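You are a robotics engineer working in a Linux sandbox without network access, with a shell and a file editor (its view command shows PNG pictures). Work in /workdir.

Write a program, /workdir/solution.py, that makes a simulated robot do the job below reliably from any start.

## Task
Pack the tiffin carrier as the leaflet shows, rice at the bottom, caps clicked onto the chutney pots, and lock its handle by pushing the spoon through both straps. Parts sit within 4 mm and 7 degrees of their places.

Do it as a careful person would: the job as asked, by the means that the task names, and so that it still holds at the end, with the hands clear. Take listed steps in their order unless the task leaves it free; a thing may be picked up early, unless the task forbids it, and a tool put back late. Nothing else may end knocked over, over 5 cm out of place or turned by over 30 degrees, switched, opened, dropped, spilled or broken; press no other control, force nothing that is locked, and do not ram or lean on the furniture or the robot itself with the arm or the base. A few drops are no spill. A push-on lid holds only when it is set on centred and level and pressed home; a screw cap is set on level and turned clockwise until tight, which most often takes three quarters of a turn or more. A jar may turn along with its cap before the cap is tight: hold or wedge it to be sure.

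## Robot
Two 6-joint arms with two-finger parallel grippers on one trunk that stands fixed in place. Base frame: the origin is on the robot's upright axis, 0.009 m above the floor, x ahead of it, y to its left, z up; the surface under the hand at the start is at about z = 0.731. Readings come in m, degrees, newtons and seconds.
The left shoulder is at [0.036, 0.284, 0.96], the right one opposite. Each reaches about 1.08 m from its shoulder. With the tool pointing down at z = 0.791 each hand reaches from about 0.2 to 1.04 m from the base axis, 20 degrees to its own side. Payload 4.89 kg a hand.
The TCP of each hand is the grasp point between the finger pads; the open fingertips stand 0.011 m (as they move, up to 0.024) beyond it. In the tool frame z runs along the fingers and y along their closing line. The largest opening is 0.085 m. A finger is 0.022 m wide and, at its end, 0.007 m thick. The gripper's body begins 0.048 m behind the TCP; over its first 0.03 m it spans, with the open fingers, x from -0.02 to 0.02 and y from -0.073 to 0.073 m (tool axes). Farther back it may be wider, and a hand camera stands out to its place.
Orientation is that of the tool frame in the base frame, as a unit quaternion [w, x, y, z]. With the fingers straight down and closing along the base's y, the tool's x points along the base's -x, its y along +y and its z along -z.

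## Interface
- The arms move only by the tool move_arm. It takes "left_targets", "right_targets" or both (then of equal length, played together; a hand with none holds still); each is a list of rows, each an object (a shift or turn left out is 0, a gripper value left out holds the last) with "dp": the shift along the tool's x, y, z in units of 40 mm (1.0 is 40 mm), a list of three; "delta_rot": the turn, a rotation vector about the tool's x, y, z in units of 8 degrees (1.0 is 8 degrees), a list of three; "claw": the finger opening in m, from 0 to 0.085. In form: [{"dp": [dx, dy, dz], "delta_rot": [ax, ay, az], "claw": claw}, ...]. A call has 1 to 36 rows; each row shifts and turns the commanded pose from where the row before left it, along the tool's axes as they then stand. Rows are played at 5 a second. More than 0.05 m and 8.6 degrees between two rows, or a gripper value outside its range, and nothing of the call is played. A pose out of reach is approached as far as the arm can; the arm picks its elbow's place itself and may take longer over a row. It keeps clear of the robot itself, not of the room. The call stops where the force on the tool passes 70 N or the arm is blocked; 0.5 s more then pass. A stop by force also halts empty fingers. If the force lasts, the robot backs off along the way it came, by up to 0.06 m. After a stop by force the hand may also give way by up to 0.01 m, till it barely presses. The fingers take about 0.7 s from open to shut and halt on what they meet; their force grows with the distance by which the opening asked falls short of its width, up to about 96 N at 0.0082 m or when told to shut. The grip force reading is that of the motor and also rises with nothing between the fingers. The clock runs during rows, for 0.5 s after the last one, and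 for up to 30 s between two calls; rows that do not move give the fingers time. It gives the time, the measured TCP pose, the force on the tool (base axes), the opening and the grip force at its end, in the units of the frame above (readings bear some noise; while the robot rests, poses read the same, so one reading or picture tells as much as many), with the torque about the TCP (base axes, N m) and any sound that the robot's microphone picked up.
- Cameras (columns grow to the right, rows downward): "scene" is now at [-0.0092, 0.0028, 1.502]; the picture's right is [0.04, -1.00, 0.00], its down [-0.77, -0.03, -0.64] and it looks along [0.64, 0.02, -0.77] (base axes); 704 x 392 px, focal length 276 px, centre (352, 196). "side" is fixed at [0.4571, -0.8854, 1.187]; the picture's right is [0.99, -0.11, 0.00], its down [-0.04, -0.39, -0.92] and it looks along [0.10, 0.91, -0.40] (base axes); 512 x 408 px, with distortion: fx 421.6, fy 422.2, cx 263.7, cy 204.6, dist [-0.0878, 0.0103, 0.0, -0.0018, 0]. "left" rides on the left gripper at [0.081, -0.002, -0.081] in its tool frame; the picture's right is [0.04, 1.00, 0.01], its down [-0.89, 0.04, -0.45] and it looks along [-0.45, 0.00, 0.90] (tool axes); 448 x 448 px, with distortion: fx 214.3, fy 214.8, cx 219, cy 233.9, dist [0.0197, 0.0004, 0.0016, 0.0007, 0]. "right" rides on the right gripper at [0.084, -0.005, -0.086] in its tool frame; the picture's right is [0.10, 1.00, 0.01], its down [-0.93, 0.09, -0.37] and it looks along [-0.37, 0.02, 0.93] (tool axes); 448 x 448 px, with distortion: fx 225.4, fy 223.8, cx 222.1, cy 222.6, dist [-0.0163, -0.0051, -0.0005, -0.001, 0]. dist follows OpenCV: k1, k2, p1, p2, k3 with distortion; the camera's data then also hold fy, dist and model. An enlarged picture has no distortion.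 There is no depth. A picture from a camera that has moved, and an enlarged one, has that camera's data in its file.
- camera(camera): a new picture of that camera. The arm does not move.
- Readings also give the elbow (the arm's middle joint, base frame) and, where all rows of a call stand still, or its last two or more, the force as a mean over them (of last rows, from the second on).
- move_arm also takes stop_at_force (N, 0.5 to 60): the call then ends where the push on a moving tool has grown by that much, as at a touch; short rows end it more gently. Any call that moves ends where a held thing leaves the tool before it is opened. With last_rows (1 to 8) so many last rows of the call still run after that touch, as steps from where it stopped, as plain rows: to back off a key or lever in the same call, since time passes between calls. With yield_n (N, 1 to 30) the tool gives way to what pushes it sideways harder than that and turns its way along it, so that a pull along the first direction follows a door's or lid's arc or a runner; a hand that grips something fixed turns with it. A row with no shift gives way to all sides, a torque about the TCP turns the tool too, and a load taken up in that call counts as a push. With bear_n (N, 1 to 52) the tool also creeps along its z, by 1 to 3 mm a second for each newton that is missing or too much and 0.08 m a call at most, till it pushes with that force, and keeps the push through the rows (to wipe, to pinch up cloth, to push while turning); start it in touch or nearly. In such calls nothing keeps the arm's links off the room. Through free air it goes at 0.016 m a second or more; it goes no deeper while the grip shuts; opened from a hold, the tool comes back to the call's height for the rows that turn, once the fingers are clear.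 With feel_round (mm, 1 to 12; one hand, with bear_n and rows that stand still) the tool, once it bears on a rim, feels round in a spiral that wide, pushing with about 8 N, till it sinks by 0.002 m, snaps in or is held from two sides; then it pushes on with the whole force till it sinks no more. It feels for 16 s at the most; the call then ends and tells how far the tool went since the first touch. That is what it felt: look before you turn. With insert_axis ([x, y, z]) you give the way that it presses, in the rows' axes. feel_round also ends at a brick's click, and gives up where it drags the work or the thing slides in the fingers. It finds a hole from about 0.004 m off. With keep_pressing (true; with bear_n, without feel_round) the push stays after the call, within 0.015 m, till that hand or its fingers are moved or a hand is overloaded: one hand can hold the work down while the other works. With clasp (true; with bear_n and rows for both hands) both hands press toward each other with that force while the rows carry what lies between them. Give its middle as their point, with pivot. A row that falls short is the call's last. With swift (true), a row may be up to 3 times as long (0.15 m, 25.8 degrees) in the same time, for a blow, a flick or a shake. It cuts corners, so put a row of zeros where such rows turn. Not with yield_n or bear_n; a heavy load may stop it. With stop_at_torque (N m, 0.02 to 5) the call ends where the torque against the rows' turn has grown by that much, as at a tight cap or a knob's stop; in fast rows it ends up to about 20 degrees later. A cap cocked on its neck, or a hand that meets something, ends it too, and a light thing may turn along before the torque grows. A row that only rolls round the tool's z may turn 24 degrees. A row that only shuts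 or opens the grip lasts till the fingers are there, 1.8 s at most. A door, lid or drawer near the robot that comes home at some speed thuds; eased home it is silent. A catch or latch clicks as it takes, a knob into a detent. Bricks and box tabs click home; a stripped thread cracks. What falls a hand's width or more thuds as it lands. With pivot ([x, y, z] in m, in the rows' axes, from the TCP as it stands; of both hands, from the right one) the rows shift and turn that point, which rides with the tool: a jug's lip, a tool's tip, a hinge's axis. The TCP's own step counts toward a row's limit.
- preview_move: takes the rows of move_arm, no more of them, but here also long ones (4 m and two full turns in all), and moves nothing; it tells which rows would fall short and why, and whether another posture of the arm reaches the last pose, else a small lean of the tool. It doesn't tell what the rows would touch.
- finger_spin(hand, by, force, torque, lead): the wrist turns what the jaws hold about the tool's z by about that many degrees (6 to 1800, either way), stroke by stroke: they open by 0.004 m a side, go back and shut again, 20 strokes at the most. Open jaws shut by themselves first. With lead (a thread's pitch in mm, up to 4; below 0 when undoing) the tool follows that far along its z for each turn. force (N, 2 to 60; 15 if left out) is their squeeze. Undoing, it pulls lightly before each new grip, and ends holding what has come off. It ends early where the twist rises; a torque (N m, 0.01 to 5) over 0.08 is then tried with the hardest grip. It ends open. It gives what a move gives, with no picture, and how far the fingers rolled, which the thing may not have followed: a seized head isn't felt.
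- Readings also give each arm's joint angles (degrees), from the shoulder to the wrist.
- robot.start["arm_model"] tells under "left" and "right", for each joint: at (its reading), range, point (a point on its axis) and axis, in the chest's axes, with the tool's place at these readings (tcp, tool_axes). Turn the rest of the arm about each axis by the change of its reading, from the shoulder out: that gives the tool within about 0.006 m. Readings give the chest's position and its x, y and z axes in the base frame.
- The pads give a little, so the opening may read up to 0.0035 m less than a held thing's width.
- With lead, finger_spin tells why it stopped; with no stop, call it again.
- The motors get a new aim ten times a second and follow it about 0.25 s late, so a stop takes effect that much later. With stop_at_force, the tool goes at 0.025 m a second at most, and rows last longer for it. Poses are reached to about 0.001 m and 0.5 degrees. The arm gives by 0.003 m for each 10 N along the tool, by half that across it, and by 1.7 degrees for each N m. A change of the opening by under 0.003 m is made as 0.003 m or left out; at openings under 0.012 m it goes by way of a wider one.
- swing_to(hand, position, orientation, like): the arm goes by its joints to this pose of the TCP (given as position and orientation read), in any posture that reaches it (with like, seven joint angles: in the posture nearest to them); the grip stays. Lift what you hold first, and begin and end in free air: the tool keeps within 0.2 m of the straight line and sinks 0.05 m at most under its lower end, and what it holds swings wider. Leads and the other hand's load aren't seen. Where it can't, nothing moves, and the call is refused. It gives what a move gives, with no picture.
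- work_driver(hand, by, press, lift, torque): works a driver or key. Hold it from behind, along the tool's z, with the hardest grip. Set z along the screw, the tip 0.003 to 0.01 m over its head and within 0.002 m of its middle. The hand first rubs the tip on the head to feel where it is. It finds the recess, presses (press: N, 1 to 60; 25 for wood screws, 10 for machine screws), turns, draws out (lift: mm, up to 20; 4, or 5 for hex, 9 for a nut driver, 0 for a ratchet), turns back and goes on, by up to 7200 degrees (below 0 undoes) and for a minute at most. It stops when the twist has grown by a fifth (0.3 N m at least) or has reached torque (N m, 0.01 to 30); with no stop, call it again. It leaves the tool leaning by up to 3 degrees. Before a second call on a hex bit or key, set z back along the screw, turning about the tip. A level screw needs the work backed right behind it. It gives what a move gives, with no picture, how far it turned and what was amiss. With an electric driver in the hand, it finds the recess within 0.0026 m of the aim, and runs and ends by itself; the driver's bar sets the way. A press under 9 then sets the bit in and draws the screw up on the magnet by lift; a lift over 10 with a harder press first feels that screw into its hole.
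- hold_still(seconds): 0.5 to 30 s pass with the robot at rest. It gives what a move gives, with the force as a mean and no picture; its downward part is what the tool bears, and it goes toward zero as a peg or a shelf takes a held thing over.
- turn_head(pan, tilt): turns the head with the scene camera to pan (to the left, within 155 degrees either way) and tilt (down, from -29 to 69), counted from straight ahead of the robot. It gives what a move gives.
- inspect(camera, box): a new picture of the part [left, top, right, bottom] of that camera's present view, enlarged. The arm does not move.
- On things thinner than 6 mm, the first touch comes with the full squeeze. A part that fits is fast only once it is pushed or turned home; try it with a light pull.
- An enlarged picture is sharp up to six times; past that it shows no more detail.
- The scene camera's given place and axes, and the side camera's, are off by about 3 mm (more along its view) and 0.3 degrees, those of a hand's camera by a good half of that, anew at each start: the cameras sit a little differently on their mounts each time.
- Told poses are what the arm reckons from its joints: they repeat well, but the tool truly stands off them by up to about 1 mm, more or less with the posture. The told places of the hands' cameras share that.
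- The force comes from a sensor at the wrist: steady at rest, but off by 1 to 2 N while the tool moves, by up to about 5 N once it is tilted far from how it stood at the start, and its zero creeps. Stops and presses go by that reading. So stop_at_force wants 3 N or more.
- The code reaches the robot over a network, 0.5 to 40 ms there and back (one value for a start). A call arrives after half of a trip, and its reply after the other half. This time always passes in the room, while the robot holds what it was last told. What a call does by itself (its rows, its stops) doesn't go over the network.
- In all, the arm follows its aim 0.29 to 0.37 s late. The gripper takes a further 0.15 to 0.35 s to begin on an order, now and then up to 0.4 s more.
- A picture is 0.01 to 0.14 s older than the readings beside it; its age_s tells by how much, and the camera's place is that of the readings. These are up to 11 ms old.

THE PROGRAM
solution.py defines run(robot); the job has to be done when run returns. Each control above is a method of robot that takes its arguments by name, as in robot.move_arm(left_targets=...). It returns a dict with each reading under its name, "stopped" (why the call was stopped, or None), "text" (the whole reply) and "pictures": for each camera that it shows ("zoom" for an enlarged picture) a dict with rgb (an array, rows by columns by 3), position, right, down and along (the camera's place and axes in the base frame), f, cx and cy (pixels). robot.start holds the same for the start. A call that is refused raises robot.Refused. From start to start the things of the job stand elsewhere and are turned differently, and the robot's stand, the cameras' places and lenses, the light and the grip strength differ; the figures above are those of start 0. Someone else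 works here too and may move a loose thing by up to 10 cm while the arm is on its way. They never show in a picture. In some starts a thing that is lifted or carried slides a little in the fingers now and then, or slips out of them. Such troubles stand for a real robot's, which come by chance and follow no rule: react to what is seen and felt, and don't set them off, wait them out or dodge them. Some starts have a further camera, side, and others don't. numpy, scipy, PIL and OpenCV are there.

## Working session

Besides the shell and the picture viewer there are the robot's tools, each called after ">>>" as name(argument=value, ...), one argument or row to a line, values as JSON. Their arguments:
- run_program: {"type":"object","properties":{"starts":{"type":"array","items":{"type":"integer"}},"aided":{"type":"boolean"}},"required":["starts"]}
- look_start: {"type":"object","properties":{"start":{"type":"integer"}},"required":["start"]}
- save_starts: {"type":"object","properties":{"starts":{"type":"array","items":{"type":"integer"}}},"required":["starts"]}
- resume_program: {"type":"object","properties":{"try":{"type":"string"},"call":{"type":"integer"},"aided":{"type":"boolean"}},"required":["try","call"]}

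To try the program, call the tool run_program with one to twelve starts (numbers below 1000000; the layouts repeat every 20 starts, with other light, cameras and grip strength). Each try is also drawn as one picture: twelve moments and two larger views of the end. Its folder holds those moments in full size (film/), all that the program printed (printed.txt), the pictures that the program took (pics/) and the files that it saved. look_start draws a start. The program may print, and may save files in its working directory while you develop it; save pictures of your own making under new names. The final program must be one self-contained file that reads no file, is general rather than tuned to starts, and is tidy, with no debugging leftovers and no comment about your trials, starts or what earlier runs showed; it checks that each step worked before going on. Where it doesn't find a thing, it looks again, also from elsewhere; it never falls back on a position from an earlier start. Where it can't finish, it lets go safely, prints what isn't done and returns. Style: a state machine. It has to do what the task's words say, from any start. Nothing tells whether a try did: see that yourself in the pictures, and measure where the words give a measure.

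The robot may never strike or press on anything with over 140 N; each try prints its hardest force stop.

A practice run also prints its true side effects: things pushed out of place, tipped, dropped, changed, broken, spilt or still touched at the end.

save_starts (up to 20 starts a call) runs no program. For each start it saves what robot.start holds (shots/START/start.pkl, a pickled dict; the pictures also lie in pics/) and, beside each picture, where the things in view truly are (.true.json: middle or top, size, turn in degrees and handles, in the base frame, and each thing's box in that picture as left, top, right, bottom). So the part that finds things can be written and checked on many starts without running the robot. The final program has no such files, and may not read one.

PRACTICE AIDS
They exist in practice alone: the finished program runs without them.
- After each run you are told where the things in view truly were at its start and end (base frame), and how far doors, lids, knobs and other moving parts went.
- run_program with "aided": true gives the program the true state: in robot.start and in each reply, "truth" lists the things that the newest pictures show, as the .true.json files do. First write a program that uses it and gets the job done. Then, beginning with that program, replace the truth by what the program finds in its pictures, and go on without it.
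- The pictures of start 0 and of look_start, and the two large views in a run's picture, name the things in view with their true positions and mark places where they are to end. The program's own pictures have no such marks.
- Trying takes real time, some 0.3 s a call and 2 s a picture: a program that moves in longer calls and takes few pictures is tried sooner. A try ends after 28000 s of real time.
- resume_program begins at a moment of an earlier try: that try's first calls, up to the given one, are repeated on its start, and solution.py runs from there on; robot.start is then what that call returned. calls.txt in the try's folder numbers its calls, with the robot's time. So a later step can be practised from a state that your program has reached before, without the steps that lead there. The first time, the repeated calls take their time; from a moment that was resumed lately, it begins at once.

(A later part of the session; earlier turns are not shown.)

```bash
cd /workdir && cat src/a_*.py src/b_*.py src/c_*.py
```

```text
"""Packs the tiffin carrier as its leaflet shows and locks the handle with the spoon.

Lengths are in millimetres and angles in degrees, in the robot's base frame. A part's own frame has its origin in
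the middle of its foot, z up, and x along its straps, lugs or length. Sizes are nominal: the cameras measure the
one factor by which the set at hand differs from them.
"""
from copy import copy
from dataclasses import dataclass, field, replace
from enum import Enum, auto
from functools import lru_cache, partial
from itertools import cycle, product
from operator import attrgetter

import cv2
import numpy as np
from scipy.spatial.transform import Rotation


class Trouble(Exception):
    """A step did not go as it should."""


# ---------------------------------------------------------------------------------------------------- geometry

UP = np.array([0.0, 0.0, 1.0])


class Pose:
    """A rigid placement. It is applied to another pose, or to points, with @."""

    def __init__(self, p=(0, 0, 0), axes=np.eye(3)):
        self.p = np.array(p, float)
        self.axes = np.array(axes, float)

    def __matmul__(self, other):
        if isinstance(other, Pose):
            return Pose(self.p + self.axes @ other.p, self.axes @ other.axes)
        return np.asarray(other) @ self.axes.T + self.p

    def inverse(self):
        return Pose(-self.p @ self.axes, self.axes.T)

    def moved(self, step):
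        return Pose(self.p + step, self.axes)

    def raised(self, height):
        return self.moved(UP * height)

    def scaled(self, factor):
        return Pose(factor * self.p, self.axes)

    def levelled(self):
        return Pose(self.p, turn(z=self.yaw).axes)

    @property
    def yaw(self):
        """The turn about the upright that remains once the tilt is taken out."""
        a = self.axes
        return np.degrees(np.arctan2(a[1, 0] - a[0, 1], a[0, 0] + a[1, 1]))

    @property
    def tilt(self):
        return np.degrees(np.arccos(np.clip(self.axes[2, 2], -1, 1)))

    @property
    def rotation(self):
        return Rotation.from_matrix(self.axes).as_rotvec(degrees=True)


def shift(x=0.0, y=0.0, z=0.0):
    return Pose((x, y, z))


def turn(x=0.0, y=0.0, z=0.0):
    return Pose(axes=cv2.Rodrigues(np.radians([x, y, z]))[0])


def down(yaw=0.0, pitch=0.0):
    """The tool pointing down, turned about the upright and then leant about its closing line."""
    return turn(z=yaw) @ turn(y=180 + pitch)


def unit(vectors):
    return vectors / (np.linalg.norm(vectors, axis=-1, keepdims=True) + 1e-12)


def wrap(angle, period=360):
    return (angle + period / 2) % period - period / 2


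def apart(a, b):
    """The distance of two points as seen from above."""
    return np.linalg.norm((np.asarray(a) - b)[..., :2], axis=-1)


def span(low, high, spacing=6.0):
    return np.linspace(low, high, int((high - low) / spacing) + 2)


def circle(radius, z, count):
    angles = np.linspace(0, 2 * np.pi, count, endpoint=False)
    return np.c_[radius * np.cos(angles), radius * np.sin(angles), np.full(count, z)]


def lattice(xs, ys, zs):
    return np.stack(np.meshgrid(xs, ys, zs, indexing="ij"), -1).reshape(-1, 3).astype(float)


# ----------------------------------------------------------------------------------------------------- gripper

WIDE_OPEN = 85.0
PADS = shift(z=18)      # about where the pads touch what they hold


def finger_reach(opening):
    """How far the fingertips stand beyond the TCP: they swing on links."""
    return np.sqrt(57.5 ** 2 - (opening / 2 - 5.7) ** 2) - 33


@lru_cache(8)
def gripper_boxes(opening):
    """The hand as boxes in the tool frame, indexed by box, axis and (low, high)."""
    y, z = opening / 2, finger_reach(opening)
    finger = [(-11, 11, y, y + 7.5, z - 38, z),
              (-7.5, 7.5, y + 7.5, y + 12, z - 38, z - 6),
              (-7.5, 7.5, y + 7.5, y + 14, z - 38, z - 9),
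              (-13, 13, y + 1, y + 16, z - 60, z - 38),
              (-7.5, 7.5, y + 14, y + 33, z - 60, z - 42),
              (-18, 18, min(y + 2, 10), y + 12, -88, z - 60),
              (-6, 6, y + 12, y / 2 + 54, -58, z - 60),
              (-6, 6, 20, 71, -86, -55)]
    mirrored = [(x0, x1, -y1, -y0, z0, z1) for x0, x1, y0, y1, z0, z1 in finger]
    body = [(-13, 13, -43, 43, -110, -50), (-55, -30, -17, 17, -123, -81),
            (-38, 38, -22, 22, -240, -99), (-22, 22, -38, 38, -240, -99), (-31, 31, -31, 31, -240, -99)]
    camera = [(62, 104, -19, 19, -120, -79), (35, 75, -8, 8, -128, -101)]
    return np.array(finger + mirrored + body + camera, np.float32).reshape(-1, 3, 2)


def gripper_points(opening):
    return np.vstack([lattice(*(span(low, high, 12) for low, high in box)) for box in gripper_boxes(opening)])


def lowest_point(tool, opening):
    return tool.p[2] + (gripper_boxes(opening) * tool.axes[2][:, None]).min(axis=2).sum(axis=1).min()


def clearances(obstacles, tool, opening):
    """The hand's distance from each set of points, as far as 20, leaving out what lies well below it."""
    boxes, floor = gripper_boxes(opening), lowest_point(tool, opening) - 1.5
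    distances = np.full(len(obstacles), 20.0)
    for index, points in enumerate(obstacles):
        local = tool.inverse() @ points[points[:, 2] > floor]
        local = local[np.all(np.abs(local - (25, 0, -105)) < (100, 95, 155), axis=1), None].astype(np.float32)
        gaps = np.maximum(np.maximum(boxes[:, :, 0] - local, local - boxes[:, :, 1]), 0)
        distances[index] = np.sqrt(np.einsum("ijk,ijk->ij", gaps, gaps).min(initial=400))
    return distances


# ---------------------------------------------------------------------------------------------------- pictures

def camera_pose(picture):
    axes = np.array([picture["right"], picture["down"], picture["along"]]).T
    return Pose(1000 * np.array(picture["position"]), Rotation.from_matrix(axes).as_matrix())


class View:
    """An undistorted picture, where it was taken from, and the hand that may hide some of it."""

    def __init__(self, picture, correction, tool=None, opening=None):
        self.rgb = picture["rgb"]
        self.tones = cv2.GaussianBlur(16 * np.sqrt(self.rgb.astype(np.float32) + 8), (0, 0), 0.8)
        self.pose = camera_pose(picture) @ correction
        self.focal = picture["f"]
        self.middle = np.array([picture["cx"], picture["cy"]]) - 0.5
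        self.hidden = np.zeros(self.rgb.shape[:2], np.uint8)
        for box in gripper_boxes(opening)[:17] if tool else ():
            corners = self.pixels(tool @ lattice(*(box + (-1, 1))))
            cv2.fillConvexPoly(self.hidden, cv2.convexHull(np.clip(corners, -3e4, 3e4).astype(np.int32)), 1)

    def pixels(self, points):
        local = self.pose.inverse() @ points
        return self.focal * local[..., :2] / np.maximum(local[..., 2:], 1) + self.middle

    def sample(self, image, points):
        """The image's values at a two-dimensional array of points."""
        where = self.pixels(points).astype(np.float32)
        return cv2.remap(image, where, None, cv2.INTER_LINEAR, borderMode=cv2.BORDER_REPLICATE)

    def pixel_size(self, point):
        return max((self.pose.inverse() @ point)[2], 30) / self.focal

    def shows(self, points):
        """Which points lie in the picture and not behind the fingers."""
        where = self.pixels(points)
        inside = np.all((where > 3) & (where < np.array(self.rgb.shape[1::-1]) - 4), axis=-1)
        where = (where * inside[..., None]).astype(int)
        return inside & (self.hidden[where[..., 1], where[..., 0]] == 0)


class Camera:
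    """Takes enlarged pictures of a place. It rides on a hand or stands still."""

    def __init__(self, robot, name, carrier=Pose()):
        self.robot, self.name = robot, name
        self.lens = robot.camera(camera=name)["pictures"][name]
        self.mount = carrier.inverse() @ camera_pose(self.lens)
        self.correction = Pose()

    def view(self, point, radius, tool=None, opening=None):
        x, y, depth = ((tool or Pose()) @ self.mount @ self.correction).inverse() @ point
        size = np.array(self.lens["rgb"].shape[1::-1])
        half = size * np.clip(self.lens["f"] * radius / depth / size.min(), 1 / 12, 1 / 2)
        middle = self.lens["f"] * np.array([x, y]) / depth + (self.lens["cx"], self.lens["cy"])
        middle = np.clip(middle, half, size - half)
        box = [int(round(edge)) for edge in np.r_[middle - half, middle + half]]
        return View(self.robot.inspect(camera=self.name, box=box)["pictures"]["zoom"], self.correction, tool, opening)
```

```bash
cd /workdir && cat src/d_*.py
```

```text
# ------------------------------------------------------------------------------------------------------- parts

TIN_RADIUS, TIN_HEIGHT, TIN_WALL, TIN_FLOOR, TIN_PITCH = 63.6, 47.0, 1.25, 4.5, 43.0
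FRAME_FLOOR, STRAP_AT, STRAP_TOP, SLOT_SILL, HANDLE_SEAT = 3.3, 67.6, 172.6, 155.3, 150.0
BOARD_HEIGHT, DIVIDER_TOP, LINER_TOP, POT_HEIGHT, LID_HEIGHT, BOWL_AT = 11.3, 14.0, 12.5, 27.0, 18.0, 78.0


@dataclass
class Outline:
    """Edge points with their tangents.

    Seen from the eye, the part's own colour lies left of an outer edge (sense 1), right of an inner edge (-1), and
    on either side of an edge of sense 0.
    """
    points: np.ndarray
    tangents: np.ndarray
    sense: np.ndarray

    def __add__(self, other):
        return Outline(np.r_[self.points, other.points], np.r_[self.tangents, other.tangents],
                       np.r_[self.sense, other.sense])

    def __getitem__(self, which):
        return Outline(self.points[which], self.tangents[which], self.sense[which])

    def placed(self, pose, scale=1.0):
        return Outline(pose @ (scale * self.points), self.tangents @ pose.axes.T, self.sense)

    def both_ends(self):
        return self + self.placed(turn(z=180))

    def inner(self):
        return Outline(self.points, self.tangents, -self.sense)

    def either_side(self):
        return Outline(self.points, self.tangents, 0 * self.sense)


def trace(corners, spacing=2.0, closed=False):
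    corners = np.array(corners, float)
    if closed:
        corners = np.r_[corners, corners[:1]]
    sides = np.diff(corners, axis=0)
    marks = np.r_[0, np.cumsum(np.linalg.norm(sides, axis=1))]
    count = int(marks[-1] / spacing) + 1
    along = (np.arange(count) + 0.5) * marks[-1] / count
    side = np.searchsorted(marks, along) - 1
    tangents = unit(sides[side])
    return Outline(corners[side] + tangents * (along - marks[side])[:, None], tangents, np.ones(count))


def flat(corners, z, spacing=2.0, closed=False):
    return trace([(x, y, z) for x, y in corners], spacing, closed)


def ring(radius, z, spacing=2.0):
    return trace(circle(radius, z, 180), spacing, closed=True)


def silhouette(points, eye, spacing=1.5):
    """The outline of the convex solid that the points span."""
    toward = unit(eye - points.mean(axis=0))
    right = unit(np.cross((0, 1, 0), toward))
    seen = (points - eye) @ np.c_[right, np.cross(toward, right)] / ((eye - points) @ toward)[:, None]
    return trace(points[cv2.convexHull(np.float32(1000 * seen), returnPoints=False)[:, 0]], spacing, closed=True)


def sighted(points, eye, z):
    """Where the lines of sight to some points pass a height."""
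    rays = eye - points
    return points[:, :2] + rays[:, :2] * (z - points[:, 2:]) / rays[:, 2:]


def revolved(profile):
    return np.vstack([circle(radius, z, 60) for radius, z in profile])


def rim(radius, wall, z, spacing):
    return ring(radius, z, spacing) + ring(radius - wall, z, spacing).inner()


TIN_RIM = rim(TIN_RADIUS, TIN_WALL, TIN_HEIGHT, 3.5)
LUG_TOP = flat([(65.5, -1.45), (74.3, -1.45), (74.3, 1.45), (65.5, 1.45)], 0, 1.2)
LUG_BODY = lattice((62, 74.3), (-1.45, 1.45), (-9.8, 0))
LUG_PLACES = [turn(z=yaw) @ shift(0, y, TIN_HEIGHT - 9.8) for yaw, y in product((0, 180), (-10.8, 10.8))]


def tin_outline(eye):
    outline = TIN_RIM
    for place in LUG_PLACES:
        sides = silhouette(LUG_BODY, place.inverse() @ eye).either_side()
        lug = (LUG_TOP + sides[(sides.points[:, 2] < -0.5) & (sides.points[:, 0] > 65)]).placed(place)
        outline += lug[apart(sighted(lug.points, eye, TIN_HEIGHT), 0) > TIN_RADIUS + 1]
    return outline


def strap_outline(eye, lowest, spacing):
    faces = STRAP_AT + np.array([-1.4, 1.4])
    corners = np.r_[lattice(faces, (-8.25, 8.25), (lowest, STRAP_TOP - 7.8)), lattice(faces, (-3.5, 3.5), STRAP_TOP)]
    strap = silhouette(corners, eye, spacing).either_side()
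    return strap[strap.points[:, 2] > lowest + 1]


def straps_outline(eye, lowest=SLOT_SILL - 6, spacing=0.8):
    half_turn = turn(z=180)
    return strap_outline(eye, lowest, spacing) + strap_outline(half_turn @ eye, lowest, spacing).placed(half_turn)


def frame_outline(eye):
    floor = ring(61.6, FRAME_FLOOR, 3)
    chock = flat([(64, -9.5), (72, -9.5), (72, 9.5), (64, 9.5)], 5.7)
    chocks = (chock.placed(turn(z=45)) + chock.placed(turn(z=-45))).both_ends()
    return floor[np.abs(floor.points[:, 1]) > 10] + chocks + straps_outline(eye, FRAME_FLOOR, 4)


def leaflet_outline(eye):
    return trace([(40, 209, 50), (0, 209, -8), (0, -209, -8), (40, -209, 50)], 4)


IDLI_BODY = revolved([(14, 0), (19.6, 2.8), (22.1, 6), (22.95, 11.7), (22.4, 13.8), (20.4, 16.1), (16.3, 18.7),
                      (9, 21)])
CAP_BODY = revolved([(24.4, 0), (24.4, 9.8), (23.4, 11)])
LADDU_BALL = revolved([(14.4, 11.8), (15.2, 15), (14.8, 18.5), (11.55, 26.5), (7, 30.1), (2, 31.7)])
LADDU_CUP = revolved([(12, 0), (16, 11.8)])
LADDU_MIDDLE = shift(z=15.5)


def laddu_outline(eye):
    """The ball, down to where it goes out of sight in its paper cup. From above, that is a little within the brim."""
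    ball, brim = silhouette(LADDU_BALL, eye), ring(15.4 - max(unit(eye)[2], 0), 11.8, 1.5)
    facing = np.sum((brim.points - LADDU_MIDDLE.p) * (eye - brim.points), axis=1) > 0
    return ball[ball.points[:, 2] > 11.9] + brim[facing]


def pot_outline(eye):
    return rim(21.6, 1.0, POT_HEIGHT, 1.5)


def lid_outline(eye):
    return ring(64, 5.5, 3) + ring(23, LID_HEIGHT).either_side()


def handle_outline(eye):
    """The plate and its slots, as far as the grip above them doesn't hide them."""
    end = flat([(20, -12.25), (73.6, -12.25), (73.6, 12.25), (20, 12.25)], 4.0)
    slot = flat([(65.35, -9), (69.85, -9), (69.85, 9), (65.35, 9)], 4.0, 1.2, closed=True).inner()
    plate = (end + slot).both_ends()
    return plate[np.any(np.abs(sighted(plate.points, eye, 48)) > (33, 9.5), axis=1)]


GRIP_BAR = np.vstack([lattice((-x, x), (-y, y), (48.4 - z, 48.4 + z))
                      for x, y, z in ((31, 5, 4), (29, 7.8, 4), (29, 5, 6.8))])


def held_handle_outline(eye):
    return handle_outline(eye).either_side() + silhouette(GRIP_BAR, eye, 1.2).either_side()


def lower_edge(eye, ends, half_width, z):
    """The lower edge of a bar's side, if the eye is far enough to that side to make it out."""
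    edge = flat([(x, np.copysign(half_width, eye[1])) for x in ends], z, 3).either_side()
    return edge if abs(eye[1]) > 0.6 * eye[2] else edge[:0]


def seated_handle_outline(eye):
    tips = straps_outline(eye + HANDLE_SEAT * UP, HANDLE_SEAT + 4).placed(shift(z=-HANDLE_SEAT))
    return handle_outline(eye).either_side() + tips + lower_edge(eye, (-73.6, 73.6), 12.25, 0)


def toppled_handle_outline(eye):
    """The plate's edge and the wires that are uppermost when the handle lies on its side."""
    outline = flat([(-74, -2.4), (74, -2.4), (74, 2.4), (-74, 2.4)], 24.5, 3, closed=True)
    for side in (1, -1):
        wire = np.array([(46.2 * side, 4, 21), (43.5 * side, 26.5, 21), (35.5 * side, 40.5, 20)])
        outline += trace(wire + (1.6, 0, 0), 1.2) + trace(wire[::-1] - (1.6, 0, 0), 1.2)
    return outline


def bowl_outline(inset):
    return trace(circle(1, 5.1, 60) * (20.7 - inset, 14.4 - inset, 1) + (BOWL_AT, 0, 0), 1.2, closed=True)


def spoon_outline(eye):
    stem = flat([(55, 4.25), (-92, 4.25)], 5.3, 3) + flat([(-92, -4.25), (55, -4.25)], 5.3, 3)
    tip = trace([(-92, 4.25, 5.3), (-99, 2, 4.6), (-99, -2, 4.6), (-92, -4.25, 5.3)], 0.4)
    bowl = bowl_outline(0)
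    return stem + tip + bowl[bowl.points[:, 0] > 58] + lower_edge(eye, (-90, 55), 4.25, 3)


def disc(radius, z):
    points = lattice(span(-radius, radius), span(-radius, radius), z)
    return np.r_[points[apart(points, 0) < radius], ring(radius, z, 4).points]


def tin_solid(filling):
    rings = [(TIN_RADIUS - TIN_WALL / 2, z) for z in span(5, TIN_HEIGHT, 10)]
    return np.vstack([disc(60, filling)] + [ring(radius, z, 4).points for radius, z in rings] +
                     [lattice((-74, -69, 69, 74), (-12, 12), (28, 37))])


FRAME_SOLID = np.r_[disc(72, 5.7), lattice((-69, -66.2, 66.2, 69), span(-8.25, 8.25), span(0, STRAP_TOP))]
LEAFLET_SOLID = turn(y=-56).moved((-10, 0, -10)) @ lattice(span(0, 320, 10), span(-218, 218, 10), 0)
HANDLE_SOLID = np.vstack([lattice(span(-x, x), (-y, y), z)
                          for x, y, z in ((73.6, 12.3, 5), (46, 12, 18), (39, 10, 32), (31, 8, 44), (31, 8, 55))])
SPOON_SOLID = spoon_outline(UP).points
RESTS_SOLID = lattice((-79, -73, 31, 37), span(-15, 15), 2)
BOARD_SOLID = lattice(span(-375, 375), span(-95, 224), 0)

PALE, WARM, BLUE = np.array([0.25, 0.3, 0.45]), np.array([0.6, 0.1, -0.7]), np.array([-0.6, 0.0, 0.6])


@dataclass(eq=False)
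class Kind:
    """What the parts of one sort have in common."""
    name: str
    outline: callable           # its edges as seen from a point
    solid: np.ndarray           # points on its surface, for keeping clear of it
    radius: float
    level: float                # the height of its outline
    period: int = 0             # the turn after which it looks the same, 0 if it is round
    yaws: range = range(1)      # the turns to try when spotting it
    tint: np.ndarray = field(default_factory=lambda: PALE)
    lie: Pose = None            # of a fallen part: its own frame in that of the outline

    def seen(self, pose, scale, eye):
        return self.outline(pose.inverse() @ eye / scale).placed(pose, scale)

    def fallen(self, lie, **changes):
        return replace(self, solid=lie @ self.solid, lie=lie, **changes)

    @property
    def proper(self):
        """The kind as it is meant to stand."""
        return {kind.name: kind for kind in (CAP, LADDU, LID, HANDLE, SPOON)}.get(self.name, self)

    @property
    def small(self):
        return self.radius < 30

    @property
    def plain(self):
        """The kind without the details that are too small to spot it by."""
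        return ANY_TIN if self in TINS else self

    @property
    def light_or_dark(self):
        return replace(self, outline=lambda eye: self.outline(eye).either_side())

    @property
    def on_any_ground(self):
        """The kind as it is sought in front of steel or paper, where a pale part may be the darker one."""
        return self.light_or_dark if self.proper in (IDLI, LID, HANDLE, SPOON) else self


LEAFLET = Kind("leaflet", leaflet_outline, LEAFLET_SOLID, 209, 0, 360, range(-24, 25, 2))
FRAME = Kind("frame", frame_outline, FRAME_SOLID, 72, FRAME_FLOOR, 180, range(60, 121, 3))
STRAPS = Kind("straps", straps_outline, FRAME_SOLID, 72, SLOT_SILL, 180)
ANY_TIN = Kind("tin", lambda eye: TIN_RIM, TIN_RIM.points, 74, TIN_HEIGHT)
RICE_TIN = Kind("rice tin", tin_outline, tin_solid(32.6), 74, TIN_HEIGHT, 180)
QUARTERED_TIN = Kind("quartered tin", tin_outline, tin_solid(DIVIDER_TOP), 74, TIN_HEIGHT, 180)
GREEN_TIN = Kind("green tin", tin_outline, tin_solid(LINER_TOP), 74, TIN_HEIGHT, 180)
LID = Kind("lid", lid_outline, np.r_[disc(64, 6.5), disc(40, 9.5), disc(23, LID_HEIGHT)], 64, 5.5)
HANDLE = Kind("handle", handle_outline, HANDLE_SOLID, 75, 4, 180, range(0, 180, 4))
SEATED_HANDLE = Kind("seated handle", seated_handle_outline, HANDLE_SOLID, 75, 4, 180, range(0, 180, 4))
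HELD_HANDLE = replace(HANDLE, outline=held_handle_outline)
SPOON = Kind("spoon", spoon_outline, np.r_[SPOON_SOLID, RESTS_SOLID], 99, 5, 360, range(0, 360, 3))
CAP = Kind("cap", partial(silhouette, CAP_BODY), CAP_BODY, 24.5, 5.5, tint=BLUE)
POT = Kind("pot", pot_outline, revolved([(21.5, z) for z in (3, 11, 19, POT_HEIGHT)]), 21.5, POT_HEIGHT)
IDLI = Kind("idli", partial(silhouette, IDLI_BODY), IDLI_BODY, 23, 10.5)
LADDU = Kind("laddu", laddu_outline, np.r_[LADDU_BALL, LADDU_CUP], 16, 18, tint=WARM)
TINS = RICE_TIN, QUARTERED_TIN, GREEN_TIN
TIERS = *TINS, LID

UPTURNED_CAP = CAP.fallen(turn(x=180).raised(11))
UPTURNED_HANDLE = HANDLE.fallen(turn(x=180).raised(4))
TOPPLED_HANDLE = HANDLE.fallen(turn(x=-92).moved((0, -1.6, 12.4)), outline=toppled_handle_outline, level=22,
                               period=360, yaws=range(0, 360, 3))
FLAT_SPOON = replace(SPOON, solid=SPOON_SOLID).fallen(Pose())
UPTURNED_SPOON = FLAT_SPOON.fallen(turn(x=180).raised(9))
TIPPED_LADDU = replace(LADDU)
LADDU_SIDES = [LADDU.fallen(lie, outline=partial(LADDU.seen, lie, 1), period=360, yaws=range(0, 360, 15))
               for lie in (shift(x=-7) @ LADDU_MIDDLE @ turn(y=tilt) @ LADDU_MIDDLE.inverse() for tilt in (72, 112))]
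CAP_HOLLOW = replace(CAP, outline=lambda eye: ring(22.5, 11).inner(), tint=PALE)
SPOON_HOLLOW = replace(SPOON, outline=lambda eye: bowl_outline(1.6).inner())
```

```bash
cd /workdir && cat src/e_*.py src/f_*.py
```

```text
# --------------------------------------------------------------------------------------- finding and measuring

@dataclass
class Fit:
    """A part's pose and size, and the share of its visible outline that lies on edges in the pictures."""
    pose: Pose
    scale: float
    quality: float
    correction: Pose


# How far from the outline edges are sought, in each round of a fit.
CLOSE_REACHES, REACHES, WIDE_REACHES = (1.2, 1, 0.6), (3, 2, 1, 0.6), (4, 3, 2, 1, 1, 0.6)


def best_of(fits):
    return max(fits, key=attrgetter("quality"), default=None)


def nearest_edges(view, outline, tint, reach):
    """For each outline point: the direction across the edge, the way to the best edge, and that edge's strength."""
    across = unit(np.cross(outline.tangents, view.pose.p - outline.points))
    step = view.pixel_size(outline.points.mean(axis=0))
    count = max(2, int(reach / step) + 1)
    offsets = np.arange(-count - 2, count + 3)
    line = outline.points[:, None] + across[:, None] * (offsets * step)[:, None]
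    profile = sum(view.sample(view.tones, line + outline.tangents[:, None] * step * k) for k in (-1.5, 0, 1.5)) / 3
    fall = (profile[:, :-2] - profile[:, 2:]) / 2
    sense = outline.sense[:, None]
    strength = np.where(sense, sense * (fall @ tint), np.sqrt((fall ** 2).mean(axis=2)))
    before, here, after = strength[:, :-2], strength[:, 1:-1], strength[:, 2:]
    merit = np.where((here >= before) & (here > after), here, 0) * np.exp(-0.5 * (offsets[2:-2] / count) ** 2)
    best = np.arange(len(merit)), merit.argmax(axis=1)
    fraction = 0.5 * (after - before)[best] / np.maximum((2 * here - before - after)[best], 1e-6)
    return across, (offsets[2:-2][best[1]] + np.clip(fraction, -0.5, 0.5)) * step, here[best] * (merit[best] > 0)


def fit(kind, views, guess, scale, slack, reaches=REACHES, pivot=None):
    """Lays a part's outline onto the edges in the views.

    The slack says how far each unknown may be off: shift and turn in the pivot's axes, then, where given, the
    scale, and shift and turn of the camera on its mount.
    """
    pivot, views = pivot or guess, [copy(view) for view in views]
    slack = np.r_[slack, np.zeros(13 - len(slack))]
    found, gone = Fit(guess, scale, 0.0, Pose()), np.zeros(13)
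    for reach in reaches:
        middle = (found.pose @ guess.inverse() @ pivot).p
        slopes, errors, strengths = [], [], []
        for view in views:
            whole = kind.seen(found.pose, found.scale, view.pose.p)
            outline = whole[view.shows(whole.points)]
            if len(outline.points) < 8:
                continue
            across, error, strength = nearest_edges(view, outline, kind.tint, reach)
            levers, rays = outline.points - middle, outline.points - view.pose.p
            slopes.append(np.c_[across @ pivot.axes, np.radians(np.cross(levers, across)) @ pivot.axes,
                                np.sum((outline.points - found.pose.p) * across, axis=1),
                                -across @ view.pose.axes, -np.radians(np.cross(rays, across)) @ view.pose.axes])
            errors.append(error)
            strengths.append(strength)
        if not slopes:
            return Fit(guess, scale, 0.0, Pose())
        slopes, errors = np.vstack(slopes) * slack, np.concatenate(errors)
        trust = np.clip(np.concatenate(strengths) / 4 - 0.25, 0, 1)
        change = np.zeros(13)
        for spread in np.geomspace(reach, max(reach / 4, 0.2), 8):
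            weighted = slopes.T * 2 * trust / (1 + ((errors - slopes @ change) / spread) ** 2) ** 2
            change = np.linalg.solve(weighted @ slopes + np.eye(13), weighted @ errors - gone)
        gone += change
        borne = np.exp(-2 * (errors - slopes @ change) ** 2) * (trust > 0.1)
        quality = borne.sum() / max(len(borne), 0.4 * len(whole.points))
        change *= slack
        about = Pose(middle, pivot.axes)
        pose = about @ turn(*change[3:6]).moved(change[:3]) @ about.inverse() @ found.pose
        nudge = turn(*change[10:]).moved(change[7:10])
        for view in views:
            view.pose = view.pose @ nudge
        found = Fit(pose, found.scale * (1 + change[6]), quality, found.correction @ nudge)
    return found


def refit(kind, views, guesses, scale, slack):
    """The best fit from several guesses. A fit has to be the better the further it lies from the first guess."""
    def merit(found):
        change = guesses[0].inverse() @ found.pose
        return found.quality - 0.02 * (np.linalg.norm(change.p) + abs(change.yaw))
    close = fit(kind, views, guesses[0], scale, slack, CLOSE_REACHES)
    return max([close] + [fit(kind, views, guess, scale, slack) for guess in guesses], key=merit)


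def spot(kind, view, around, extent, scale, yaws=(0,), cell=1.5, most=1):
    """Slides a part's outline over the level plane round a pose; gives the best (score, pose) pairs."""
    margin = int(1.3 * kind.radius * scale / cell) + 3
    xs, ys = (cell * np.arange(-int(half / cell) - margin, int(half / cell) + margin + 1) for half in extent)
    middle = around.p + UP * kind.level * scale
    plane = (middle + lattice(xs, ys, 0)).reshape(len(xs), len(ys), 3)
    blur = 0.4 * cell / view.pixel_size(middle)
    plan = view.sample(cv2.GaussianBlur(view.tones @ np.float32(kind.tint), (0, 0), blur), plane)
    rise = np.tensordot((1, 1j), np.gradient(cv2.GaussianBlur(plan, (0, 0), 0.7)), 1)
    rise *= view.shows(plane) / np.hypot(np.abs(rise), 4)
    scores = []
    for yaw in yaws:
        outline = kind.seen(around @ turn(z=yaw), scale, view.pose.p)
        outline = outline[outline.sense == outline.sense.max()]
        power = 1 if outline.sense[0] else 2    # squaring a direction drops its sign
        rays = outline.points - view.pose.p
        inward = unit(np.cross(outline.tangents, rays)[:, :2])
        cells = (view.pose.p + rays * (middle - view.pose.p)[2] / rays[:, 2:] - middle)[:, :2] / cell
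        cells = np.rint(cells - outline.sense[0] * inward / 2).astype(int) + margin
        stencil = np.zeros((2 * margin + 1,) * 2, complex)
        np.add.at(stencil, tuple(np.clip(cells, 0, 2 * margin).T), (inward @ (1, 1j)) ** power / len(rays))
        scores.append(sum(cv2.matchTemplate(np.float32(half(rise ** power)), np.float32(half(stencil)), cv2.TM_CCORR)
                          for half in (np.real, np.imag)))
    best, turned = np.max(scores, axis=0), np.argmax(scores, axis=0)
    peaks = np.argwhere(best == cv2.dilate(best, np.ones((int(20 / cell) | 1,) * 2)))
    peaks = peaks[np.argsort(-best[tuple(peaks.T)])[:most]]
    return [(float(best[i, j]), around.moved((xs[i + margin], ys[j + margin], 0)) @ turn(z=yaws[turned[i, j]]))
            for i, j in peaks]


def support(kind, views, scale, pose):
    """How well a part's outline at a pose is borne out by the views, from 0 to 1."""
    borne = [np.zeros(1)]
    for view in views:
        outline = kind.seen(pose, scale, view.pose.p)
        _, error, strength = nearest_edges(view, outline, kind.tint, 1.2)
        borne.append((np.clip(strength / 6, 0, 1) * np.exp(-error ** 2))[view.shows(outline.points)])
    return np.concatenate(borne).mean()


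def likeliest(kind, view, scale, poses, most):
    """Those of many poses, all much alike, in which a part's outline lies best on the picture's edges."""
    outline = kind.seen(Pose(), scale, poses[0].inverse() @ view.pose.p)
    points = np.array([pose @ outline.points for pose in poses])
    along = unit(view.pixels(poses[0] @ (outline.points + outline.tangents)) - view.pixels(points[0]))
    rises = np.gradient(cv2.GaussianBlur(view.tones @ np.float32(kind.tint), (0, 0), 1))
    across = np.abs(view.sample(rises[0], points) * along[:, 0] - view.sample(rises[1], points) * along[:, 1])
    return [poses[index] for index in np.argsort(-np.mean(across / (across + 4), axis=1))[:most]]


def triangulate(kind, views, guess, scale, extent, height_known=False):
    """Spots a part near a guess in each view and puts it where the lines of sight meet."""
    guess, lift = guess.levelled(), UP * kind.level * scale
    yaws = range(-6, 7) if len(kind.yaws) > 1 else (0,)
    weights = np.diag([1e-3, 1e-3, 1e3 if height_known else 1e-3])
    total = weights @ (guess.p + lift)
    for view in views:
        _, pose = spot(kind.plain, view, guess, (extent, extent), scale, yaws, 1.0)[0]
        ray = unit(pose.p + lift - view.pose.p)
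        weights += np.eye(3) - np.outer(ray, ray)
        total += view.pose.p - ray * (ray @ view.pose.p)
    return Pose(np.linalg.solve(weights, total) - lift, pose.axes)


def fit_mount(views, tin, scale, scale_slack=0.0):
    """Fits how the camera sits on the hand to views from all round a tin."""
    slack = 8, 8, 8, 0, 0, 0, scale_slack, 2, 2, 2, 0.2, 0.2, 0.2
    return fit(ANY_TIN, views, tin, scale, slack, (6, 4, 3, 2, 1, 0.6, 0.6))


def measure_size(views, tin, scale):
    """A tin's pose and size, from the views of a camera whose place on the hand isn't known well yet."""
    return best_of(fit_mount(views, triangulate(ANY_TIN, views, tin, size, 30), size, 0.03)
                   for size in scale * span(0.95, 1.05, 0.026))


def measure_tipped(form, views, guess, scale):
    """The pose of a laddu near a guess, supposing that it lies on its side."""
    _, pose = spot(form, views[0], guess.levelled(), (30, 30), scale, form.yaws)[0]
    pose = triangulate(form, views, pose, scale, 20)
    slack = 5, 5, 5, 0, 10, 10
    return fit(LADDU, views, pose @ form.lie.scaled(scale), scale, slack, WIDE_REACHES, pose @ LADDU_MIDDLE)


def measure(kind, views, guess, scale, extent=25, twist=90, seated=False):
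    """The pose of a part near a guess.

    It counts as level, and if it should be seated as at the height guessed, unless the views clearly say otherwise.
    """
    fits, spin = [], 3 * bool(kind.period)
    for height_known in (True, False) if seated else (False,):
        pose = triangulate(kind, views, guess, scale, extent, height_known)
        if kind in TINS:
            turned = (pose @ turn(z=yaw) for yaw in span(-twist, twist, 1.5))
            pose = max(turned, key=partial(support, kind, views, scale))
        guesses, rise = ([guess, pose], 0.2) if height_known else ([pose], 5)
        fits.append(refit(kind, views, guesses, scale, (5, 5, rise, 0, 0, spin)))
    lowest = guess.p[2] - 3 if seated else -np.inf
    if fits[-1].pose.p[2] < lowest:
        fits, pose = fits[:1], fits[0].pose
    best = fits[-1] if fits[-1].quality > fits[0].quality + 0.1 else fits[0]
    if kind is FRAME:
        return best
    if kind.proper is LADDU:
        tipped = best_of(measure_tipped(form, views, guess, scale) for form in LADDU_SIDES)
        return tipped if tipped.quality > best.quality + 0.15 else best
    middle = shift(z=kind.level * scale)
    if seated and kind.proper in TIERS:     # one side may ride on the rim below
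        riding = fit(kind, views, best.pose, scale, (2, 2, 3, 3, 3), (1.5, 1, 0.6, 0.6), best.pose @ middle)
        best = riding if riding.pose.tilt > 1 and riding.quality > best.quality + 0.025 else best
    starts = [pose @ middle @ turn(*lean) for lean in (circle(20, 0, 4) if kind.small else [(0, 0)])]
    slack = 5, 5, 5, 15 * (kind.proper is not SPOON), 15, spin     # the spoon is too narrow to show a roll
    tilted = best_of(fit(kind, views, start @ middle.inverse(), scale, slack, WIDE_REACHES, start) for start in starts)
    margin = 0.06 + 0.07 * kind.small + 0.07 * seated
    return tilted if tilted.quality > best_of(fits).quality + margin and tilted.pose.p[2] > lowest else best


def slid_poses(kind, view, tool, held, scale, hands):
    """Poses into which a part may have slid or turned between the pads."""
    guess, pads = tool @ held, tool @ PADS
    if kind in TINS:
        slid = [tool @ held.raised(z) @ turn(z=yaw) for z, yaw in product((0, 5), (0, 3, -3, 6, -6, 9, -9))]
        sagged = [pads @ turn(x=angle) @ pads.inverse() @ guess for angle in span(-18, 18, 4) if hands == 1]
        return slid[1:] + sagged
    if kind is HANDLE:      # its slots and ends are easily taken for one another, so it takes a fine search
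        turned = [pads @ turn(y=angle) @ pads.inverse() @ guess for angle in span(-15, 15, 1.2)]
        slides = lattice(span(-6, 6, 1.2), 0, span(-16, 6, 2)) @ guess.axes.T
        return likeliest(HELD_HANDLE, view, scale, [guess] + [pose.moved(by) for pose in turned for by in slides], 8)
    slides = [shift(x=5), shift(x=-5), shift(z=5), shift(z=-5)]
    slides += [turn(y=angle) for angle in (6, -6, 14, -14) if kind not in (IDLI, LADDU)]
    return [pads @ slide @ pads.inverse() @ guess for slide in slides]


def measure_held(kind, view, tool, held, scale, hands):
    """The pose of a part in the fingers. A fit has to be the better the further it lies from the last one."""
    guess, sought, doubt = tool @ held, kind.on_any_ground, 0.12
    axes, slack = guess.axes, (1, 1, 0.1 if kind.proper is SPOON else 1, 1.5, 1.5, 2 * bool(kind.period))
    if kind is HANDLE:
        sought, doubt = HELD_HANDLE, 0.02
    elif kind in TINS:      # a tin slides along its wall, and sags only if one hand holds it
        sought, doubt = kind.light_or_dark, 0.03
        axes, slack = tool.axes, (1, 0.1 * hands ** 2, 2, 1.5 if hands == 1 else 0.2, 1.5, 2)
    elif kind.small:        # one view tells little about its distance
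        axes, slack = view.pose.axes, (1.5, 1.5, 0.25, 1.5 * (kind in (POT, CAP, TIPPED_LADDU)))
    fits, merits, starts = [], [], [guess] + slid_poses(kind, view, tool, held, scale, hands)
    for start, reaches in [(guess, CLOSE_REACHES)] + [(start, WIDE_REACHES) for start in starts]:
        found = fit(sought, [view], start, scale, slack, reaches, Pose(tool @ PADS.p, axes))
        fits.append(found)
        merits.append(found.quality - doubt * (np.linalg.norm(found.pose.p - start.p) / 4 + (start is not guess)))
    return fits[np.argmax(merits)]


def sight_spoon(view, handle, spoon, scale):
    """The spoon's height and pitch. The view is laid onto the handle first, so that its errors cancel."""
    found = best_of(fit(SEATED_HANDLE, [view], pose, scale, (3, 3, 0, 0, 0, 1))
                    for _, pose in spot(SEATED_HANDLE, view, handle, (22, 22), scale, cell=1.0, most=4))
    if found.quality < 0.45:
        return Fit(spoon, scale, 0.0, Pose())
    view.pose = handle @ found.pose.inverse() @ view.pose
    bowl, kind = shift(x=BOWL_AT * scale), SPOON.on_any_ground
    guesses = [spoon @ bowl @ turn(y=pitch).raised(z) @ bowl.inverse()
               for z, pitch in product(span(-6, 6, 1.6), span(-8, 8, 0.7))]
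    guesses.sort(key=partial(support, kind, [view], scale), reverse=True)
    return refit(kind, [view], [spoon] + guesses[:6], scale, (0, 0, 3, 0, 2))


@dataclass
class Look:
    """A part's face in a picture: its colour, how much brighter it is than its surroundings, and how broken up."""
    warmth: float
    green: float
    contrast: float
    roughness: float


def look_of(kind, view, pose, scale):
    rings = np.array([circle(kind.radius * share, kind.level, 48) for share in (0.2, 0.4, 0.5, 0.6, 1.25)])
    tones = view.sample(view.tones, pose @ (scale * rings))
    light = tones[:4].mean(axis=2)
    red, green, blue = np.moveaxis(tones[:4], 2, 0) / light
    return Look(np.median(red - blue), np.percentile(green - np.maximum(red, blue), 75),
                light.mean() / np.median(tones[4]), 10 * np.abs(np.diff(light[2:], 2)).mean() / light.mean())


# How many parts there are of each kind, the least score of their outline, and their look. The larger come first.
SIGNS = {
    LEAFLET: (1, 0.60, lambda look: True),
    FRAME: (1, 0.70, lambda look: look.roughness < 0.3),
    LID: (1, 0.72, lambda look: look.roughness < 0.17),
    RICE_TIN: (1, 0.45, lambda look: look.warmth > 0.22 and look.roughness > 0.3),
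    GREEN_TIN: (1, 0.45, lambda look: look.green > 0.075),
    QUARTERED_TIN: (1, 0.45, lambda look: look.warmth <= 0.22 and look.green <= 0.075 and look.roughness >= 0.17),
    SPOON: (1, 0.75, lambda look: True),
    HANDLE: (1, 0.65, lambda look: True),
    TOPPLED_HANDLE: (1, 0.58, lambda look: True),
    CAP: (2, 0.35, lambda look: look.warmth < -0.15),
    POT: (2, 0.50, lambda look: look.warmth > 0.15 and look.green < -0.07),
    LADDU: (2, 0.60, lambda look: look.warmth > 0.3),
    IDLI: (4, 0.33, lambda look: abs(look.warmth) <= 0.15 and look.contrast > 1.3 and look.roughness < 0.25),
}


def mistaken(kind, views, found):
    """Whether an open tin was taken for the lid, whose outline it has."""
    return kind is LID and all(look_of(LID, view, found.pose, found.scale).roughness > 0.5 for view in views)


def as_it_lies(kind, views, pose, bench):
    """The kind of a part, or its fallen form: that shows by its tilt or height, or by whether its hollow is up."""
    board, scale = bench.board.p[2], bench.scale
    if kind.proper is LADDU:
        return TIPPED_LADDU if pose.tilt > 40 else LADDU
    if kind.proper is CAP:
        return UPTURNED_CAP if support(CAP_HOLLOW, views, scale, pose) > 0.25 else CAP
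    if kind in (HANDLE, UPTURNED_HANDLE):
        return UPTURNED_HANDLE if 35 < pose.p[2] - board < 70 else HANDLE
    if kind.proper is SPOON:
        off_its_rests = (pose @ (BOWL_AT, 0, 0))[2] < board + 6
        if (off_its_rests or bench.rests) and support(SPOON_HOLLOW, views, scale, pose) < 0.12:
            return UPTURNED_SPOON
        return FLAT_SPOON if off_its_rests else SPOON
    return kind


def recognise(kind, view, around, extent, scale, on_steel=False):
    """A fit for all that looks like a part of a kind, on the level plane round a point."""
    count, least, suits = SIGNS[kind]
    forms = [kind.plain] + LADDU_SIDES * (kind is LADDU)
    if on_steel:
        forms, least = [kind.on_any_ground], 0.65 * least
    for form in forms:
        cell = 4 if kind is LEAFLET else 2.5 if len(form.yaws) > 1 else 1.5
        for score, pose in spot(form, view, Pose(around), extent, scale, form.yaws, cell, 4 * count):
            if score > least and suits(look_of(kind, view, pose, scale)):
                found = fit(form, [view], pose, scale, (4, 4, 0, 0, 0, 3 * bool(form.period), 0.03))
                found.quality = (score + found.quality) / 2
                if found.quality > least:
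                    yield found


# ------------------------------------------------------------------------------------------- what is on the bench

@dataclass(eq=False)
class Part:
    kind: Kind
    pose: Pose
    loose: bool = True
    tries: int = 0
    slips: int = 0
    grasps: tuple = ()      # the tool poses in which it has been taken so far
    off_axis: np.ndarray = field(default_factory=lambda: np.zeros(3))   # of a stacked tin: how far from the frame's


class Bench:
    """Where the parts are, as last seen. The board's frame is that of the carrier: x to the left, y to the robot."""

    def __init__(self, frame_pose, scale):
        self.board, self.scale = frame_pose, scale
        self.frame = Part(FRAME, frame_pose, loose=False)
        self.parts = [self.frame]
        self.rests = None       # where the spoon lay, once it has been taken

    def anchor(self, frame_pose, scale):
        """Takes a better measurement of the frame, and carries the other parts along."""
        for part in self.parts:
            part.pose = Pose(frame_pose.p + (part.pose.p - self.board.p) * scale / self.scale, part.pose.axes)
        self.board = self.frame.pose = frame_pose
        self.scale = scale

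    def loose(self, kind=None):
        return [part for part in self.parts if part.loose and kind in (None, part.kind.proper)]

    def solid(self, part):
        return part.pose @ (part.kind.solid * (1 if part.kind is LEAFLET else self.scale))

    def obstacles(self, point, radius, but):
        """Points on each thing that stands near a place."""
        solids = [self.solid(part) for part in self.parts if part is not but]
        solids.append(self.board @ (self.scale * BOARD_SOLID))
        if self.rests:
            solids.append(self.rests @ (self.scale * RESTS_SOLID))
        return [points for solid in solids if len(points := solid[apart(solid, point) < radius])]

    @property
    def table(self):
        return self.board.p[2] - BOARD_HEIGHT * self.scale

    @property
    def safe_height(self):
        """Nothing but the leaflet reaches this high."""
        return max(self.solid(part)[:, 2].max() for part in self.parts if part.kind is not LEAFLET) + 16

    def top(self, point, radius):
        """The height of whatever stands within a radius of a place."""
        return max((points[:, 2].max() for points in self.obstacles(point, radius, None)), default=self.table)

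    def aside(self, point):
        """How far a point lies to the left of the carrier."""
        return (self.board.inverse() @ point)[..., 0]

    def in_carrier(self, point):
        return apart(point, self.frame.pose.p) < TIN_RADIUS * self.scale

    def contents(self, tin):
        return [part for part in self.parts if tin.kind in TINS and part.kind.small
                and apart(part.pose.p, tin.pose.p) < TIN_RADIUS and 0 < part.pose.p[2] - tin.pose.p[2] < TIN_PITCH]

    def vacant(self, point, part):
        """Whether a part can be at a point: not under the table, and not in the place of what looks like it."""
        likes = [other for other in self.parts if other is not part
                 and (other.kind.proper is part.kind.proper or (part.kind, other.kind) == (IDLI, LID))]
        return point[2] > self.table - 6 and all(apart(other.pose.p, point) > part.kind.radius for other in likes)

    def covered(self, view, point, parts):
        """Whether a view shows a point within the outline of one of the parts."""
        pixel = tuple(map(float, view.pixels(point)))
        outlines = (part.kind.plain.seen(part.pose, self.scale, view.pose.p) for part in parts)
        hulls = [self.solid(part) if part.kind is LEAFLET else outline.points[outline.sense > 0]
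                 for part, outline in zip(parts, outlines)]
        return any(cv2.pointPolygonTest(cv2.convexHull(np.float32(view.pixels(hull))), pixel, False) > 0
                   for hull in hulls)

    def notice(self, sights):
        """Takes in what is new in some (view, middle, extent), and forgets the places that parts have left."""
        larger = []
        for kind, (count, _, _) in SIGNS.items():
            fixed = [part for part in self.parts if not part.loose]
            count -= sum(part.kind is kind for part in fixed)
            if count == 0 or kind is LEAFLET or kind.lie:
                continue
            finds = [find for view, around, extent in sights
                     for find in recognise(kind, view, around, extent, self.scale)
                     if np.all(np.abs(self.board.inverse() @ find.pose.p) < (570, 340, 100))
                     and not self.covered(view, find.pose.p + UP * kind.level, fixed + larger)]
            seen = []
            for find in sorted(finds, key=lambda find: -find.quality):
                known = [part for part in self.loose(kind) if apart(part.pose.p, find.pose.p) < 24]
                if not known and len(seen) < count:
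                    known = [Part(kind, find.pose)]
                    self.parts += known
                seen += [part for part in known if part not in seen]
            gone = [part for part in self.loose(kind) if part not in seen and (len(seen) == count or any(
                np.all(np.abs(part.pose.p - around)[:2] < extent) for _, around, extent in sights))]
            for part in gone[:max(len(self.loose(kind)) - count, 0)]:
                self.parts.remove(part)
            larger += self.loose(kind)

    def notice_stray(self, kind, sight):
        """Takes in a missing part even where it lies within the outline of another."""
        for find in recognise(kind, *sight, self.scale, on_steel=kind in (HANDLE, SPOON)):
            part = Part(kind, find.pose)
            if not self.loose(kind.proper) and self.vacant(part.pose.p, part):
                self.parts.append(part)

    def free_spots(self, part):
        """Some places on the board with room round them, the best first. The spoon goes back on its rests."""
        spots = self.board @ (self.scale * lattice(span(-300, 300, 15), span(-20, 150, 15), 0))
        others = np.vstack([self.solid(other)[::3] for other in self.parts if other is not part])
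        room = np.array([apart(others, spot).min() for spot in spots]) - part.kind.radius * self.scale
        merits = np.minimum(room, 50) + 0.1 * apart(spots, self.board.p) - 0.12 * np.abs(self.aside(spots))
        chosen = []
        for index in np.argsort(-merits):
            if room[index] >= min(room.max(), 5) and all(apart(spots[index], spot) > 70 for spot in chosen):
                chosen.append(spots[index])
        rests = [self.rests] if part.kind.proper is SPOON and self.rests else []
        return rests + [Pose(spot, self.board.axes) for spot in chosen[:4]]
```

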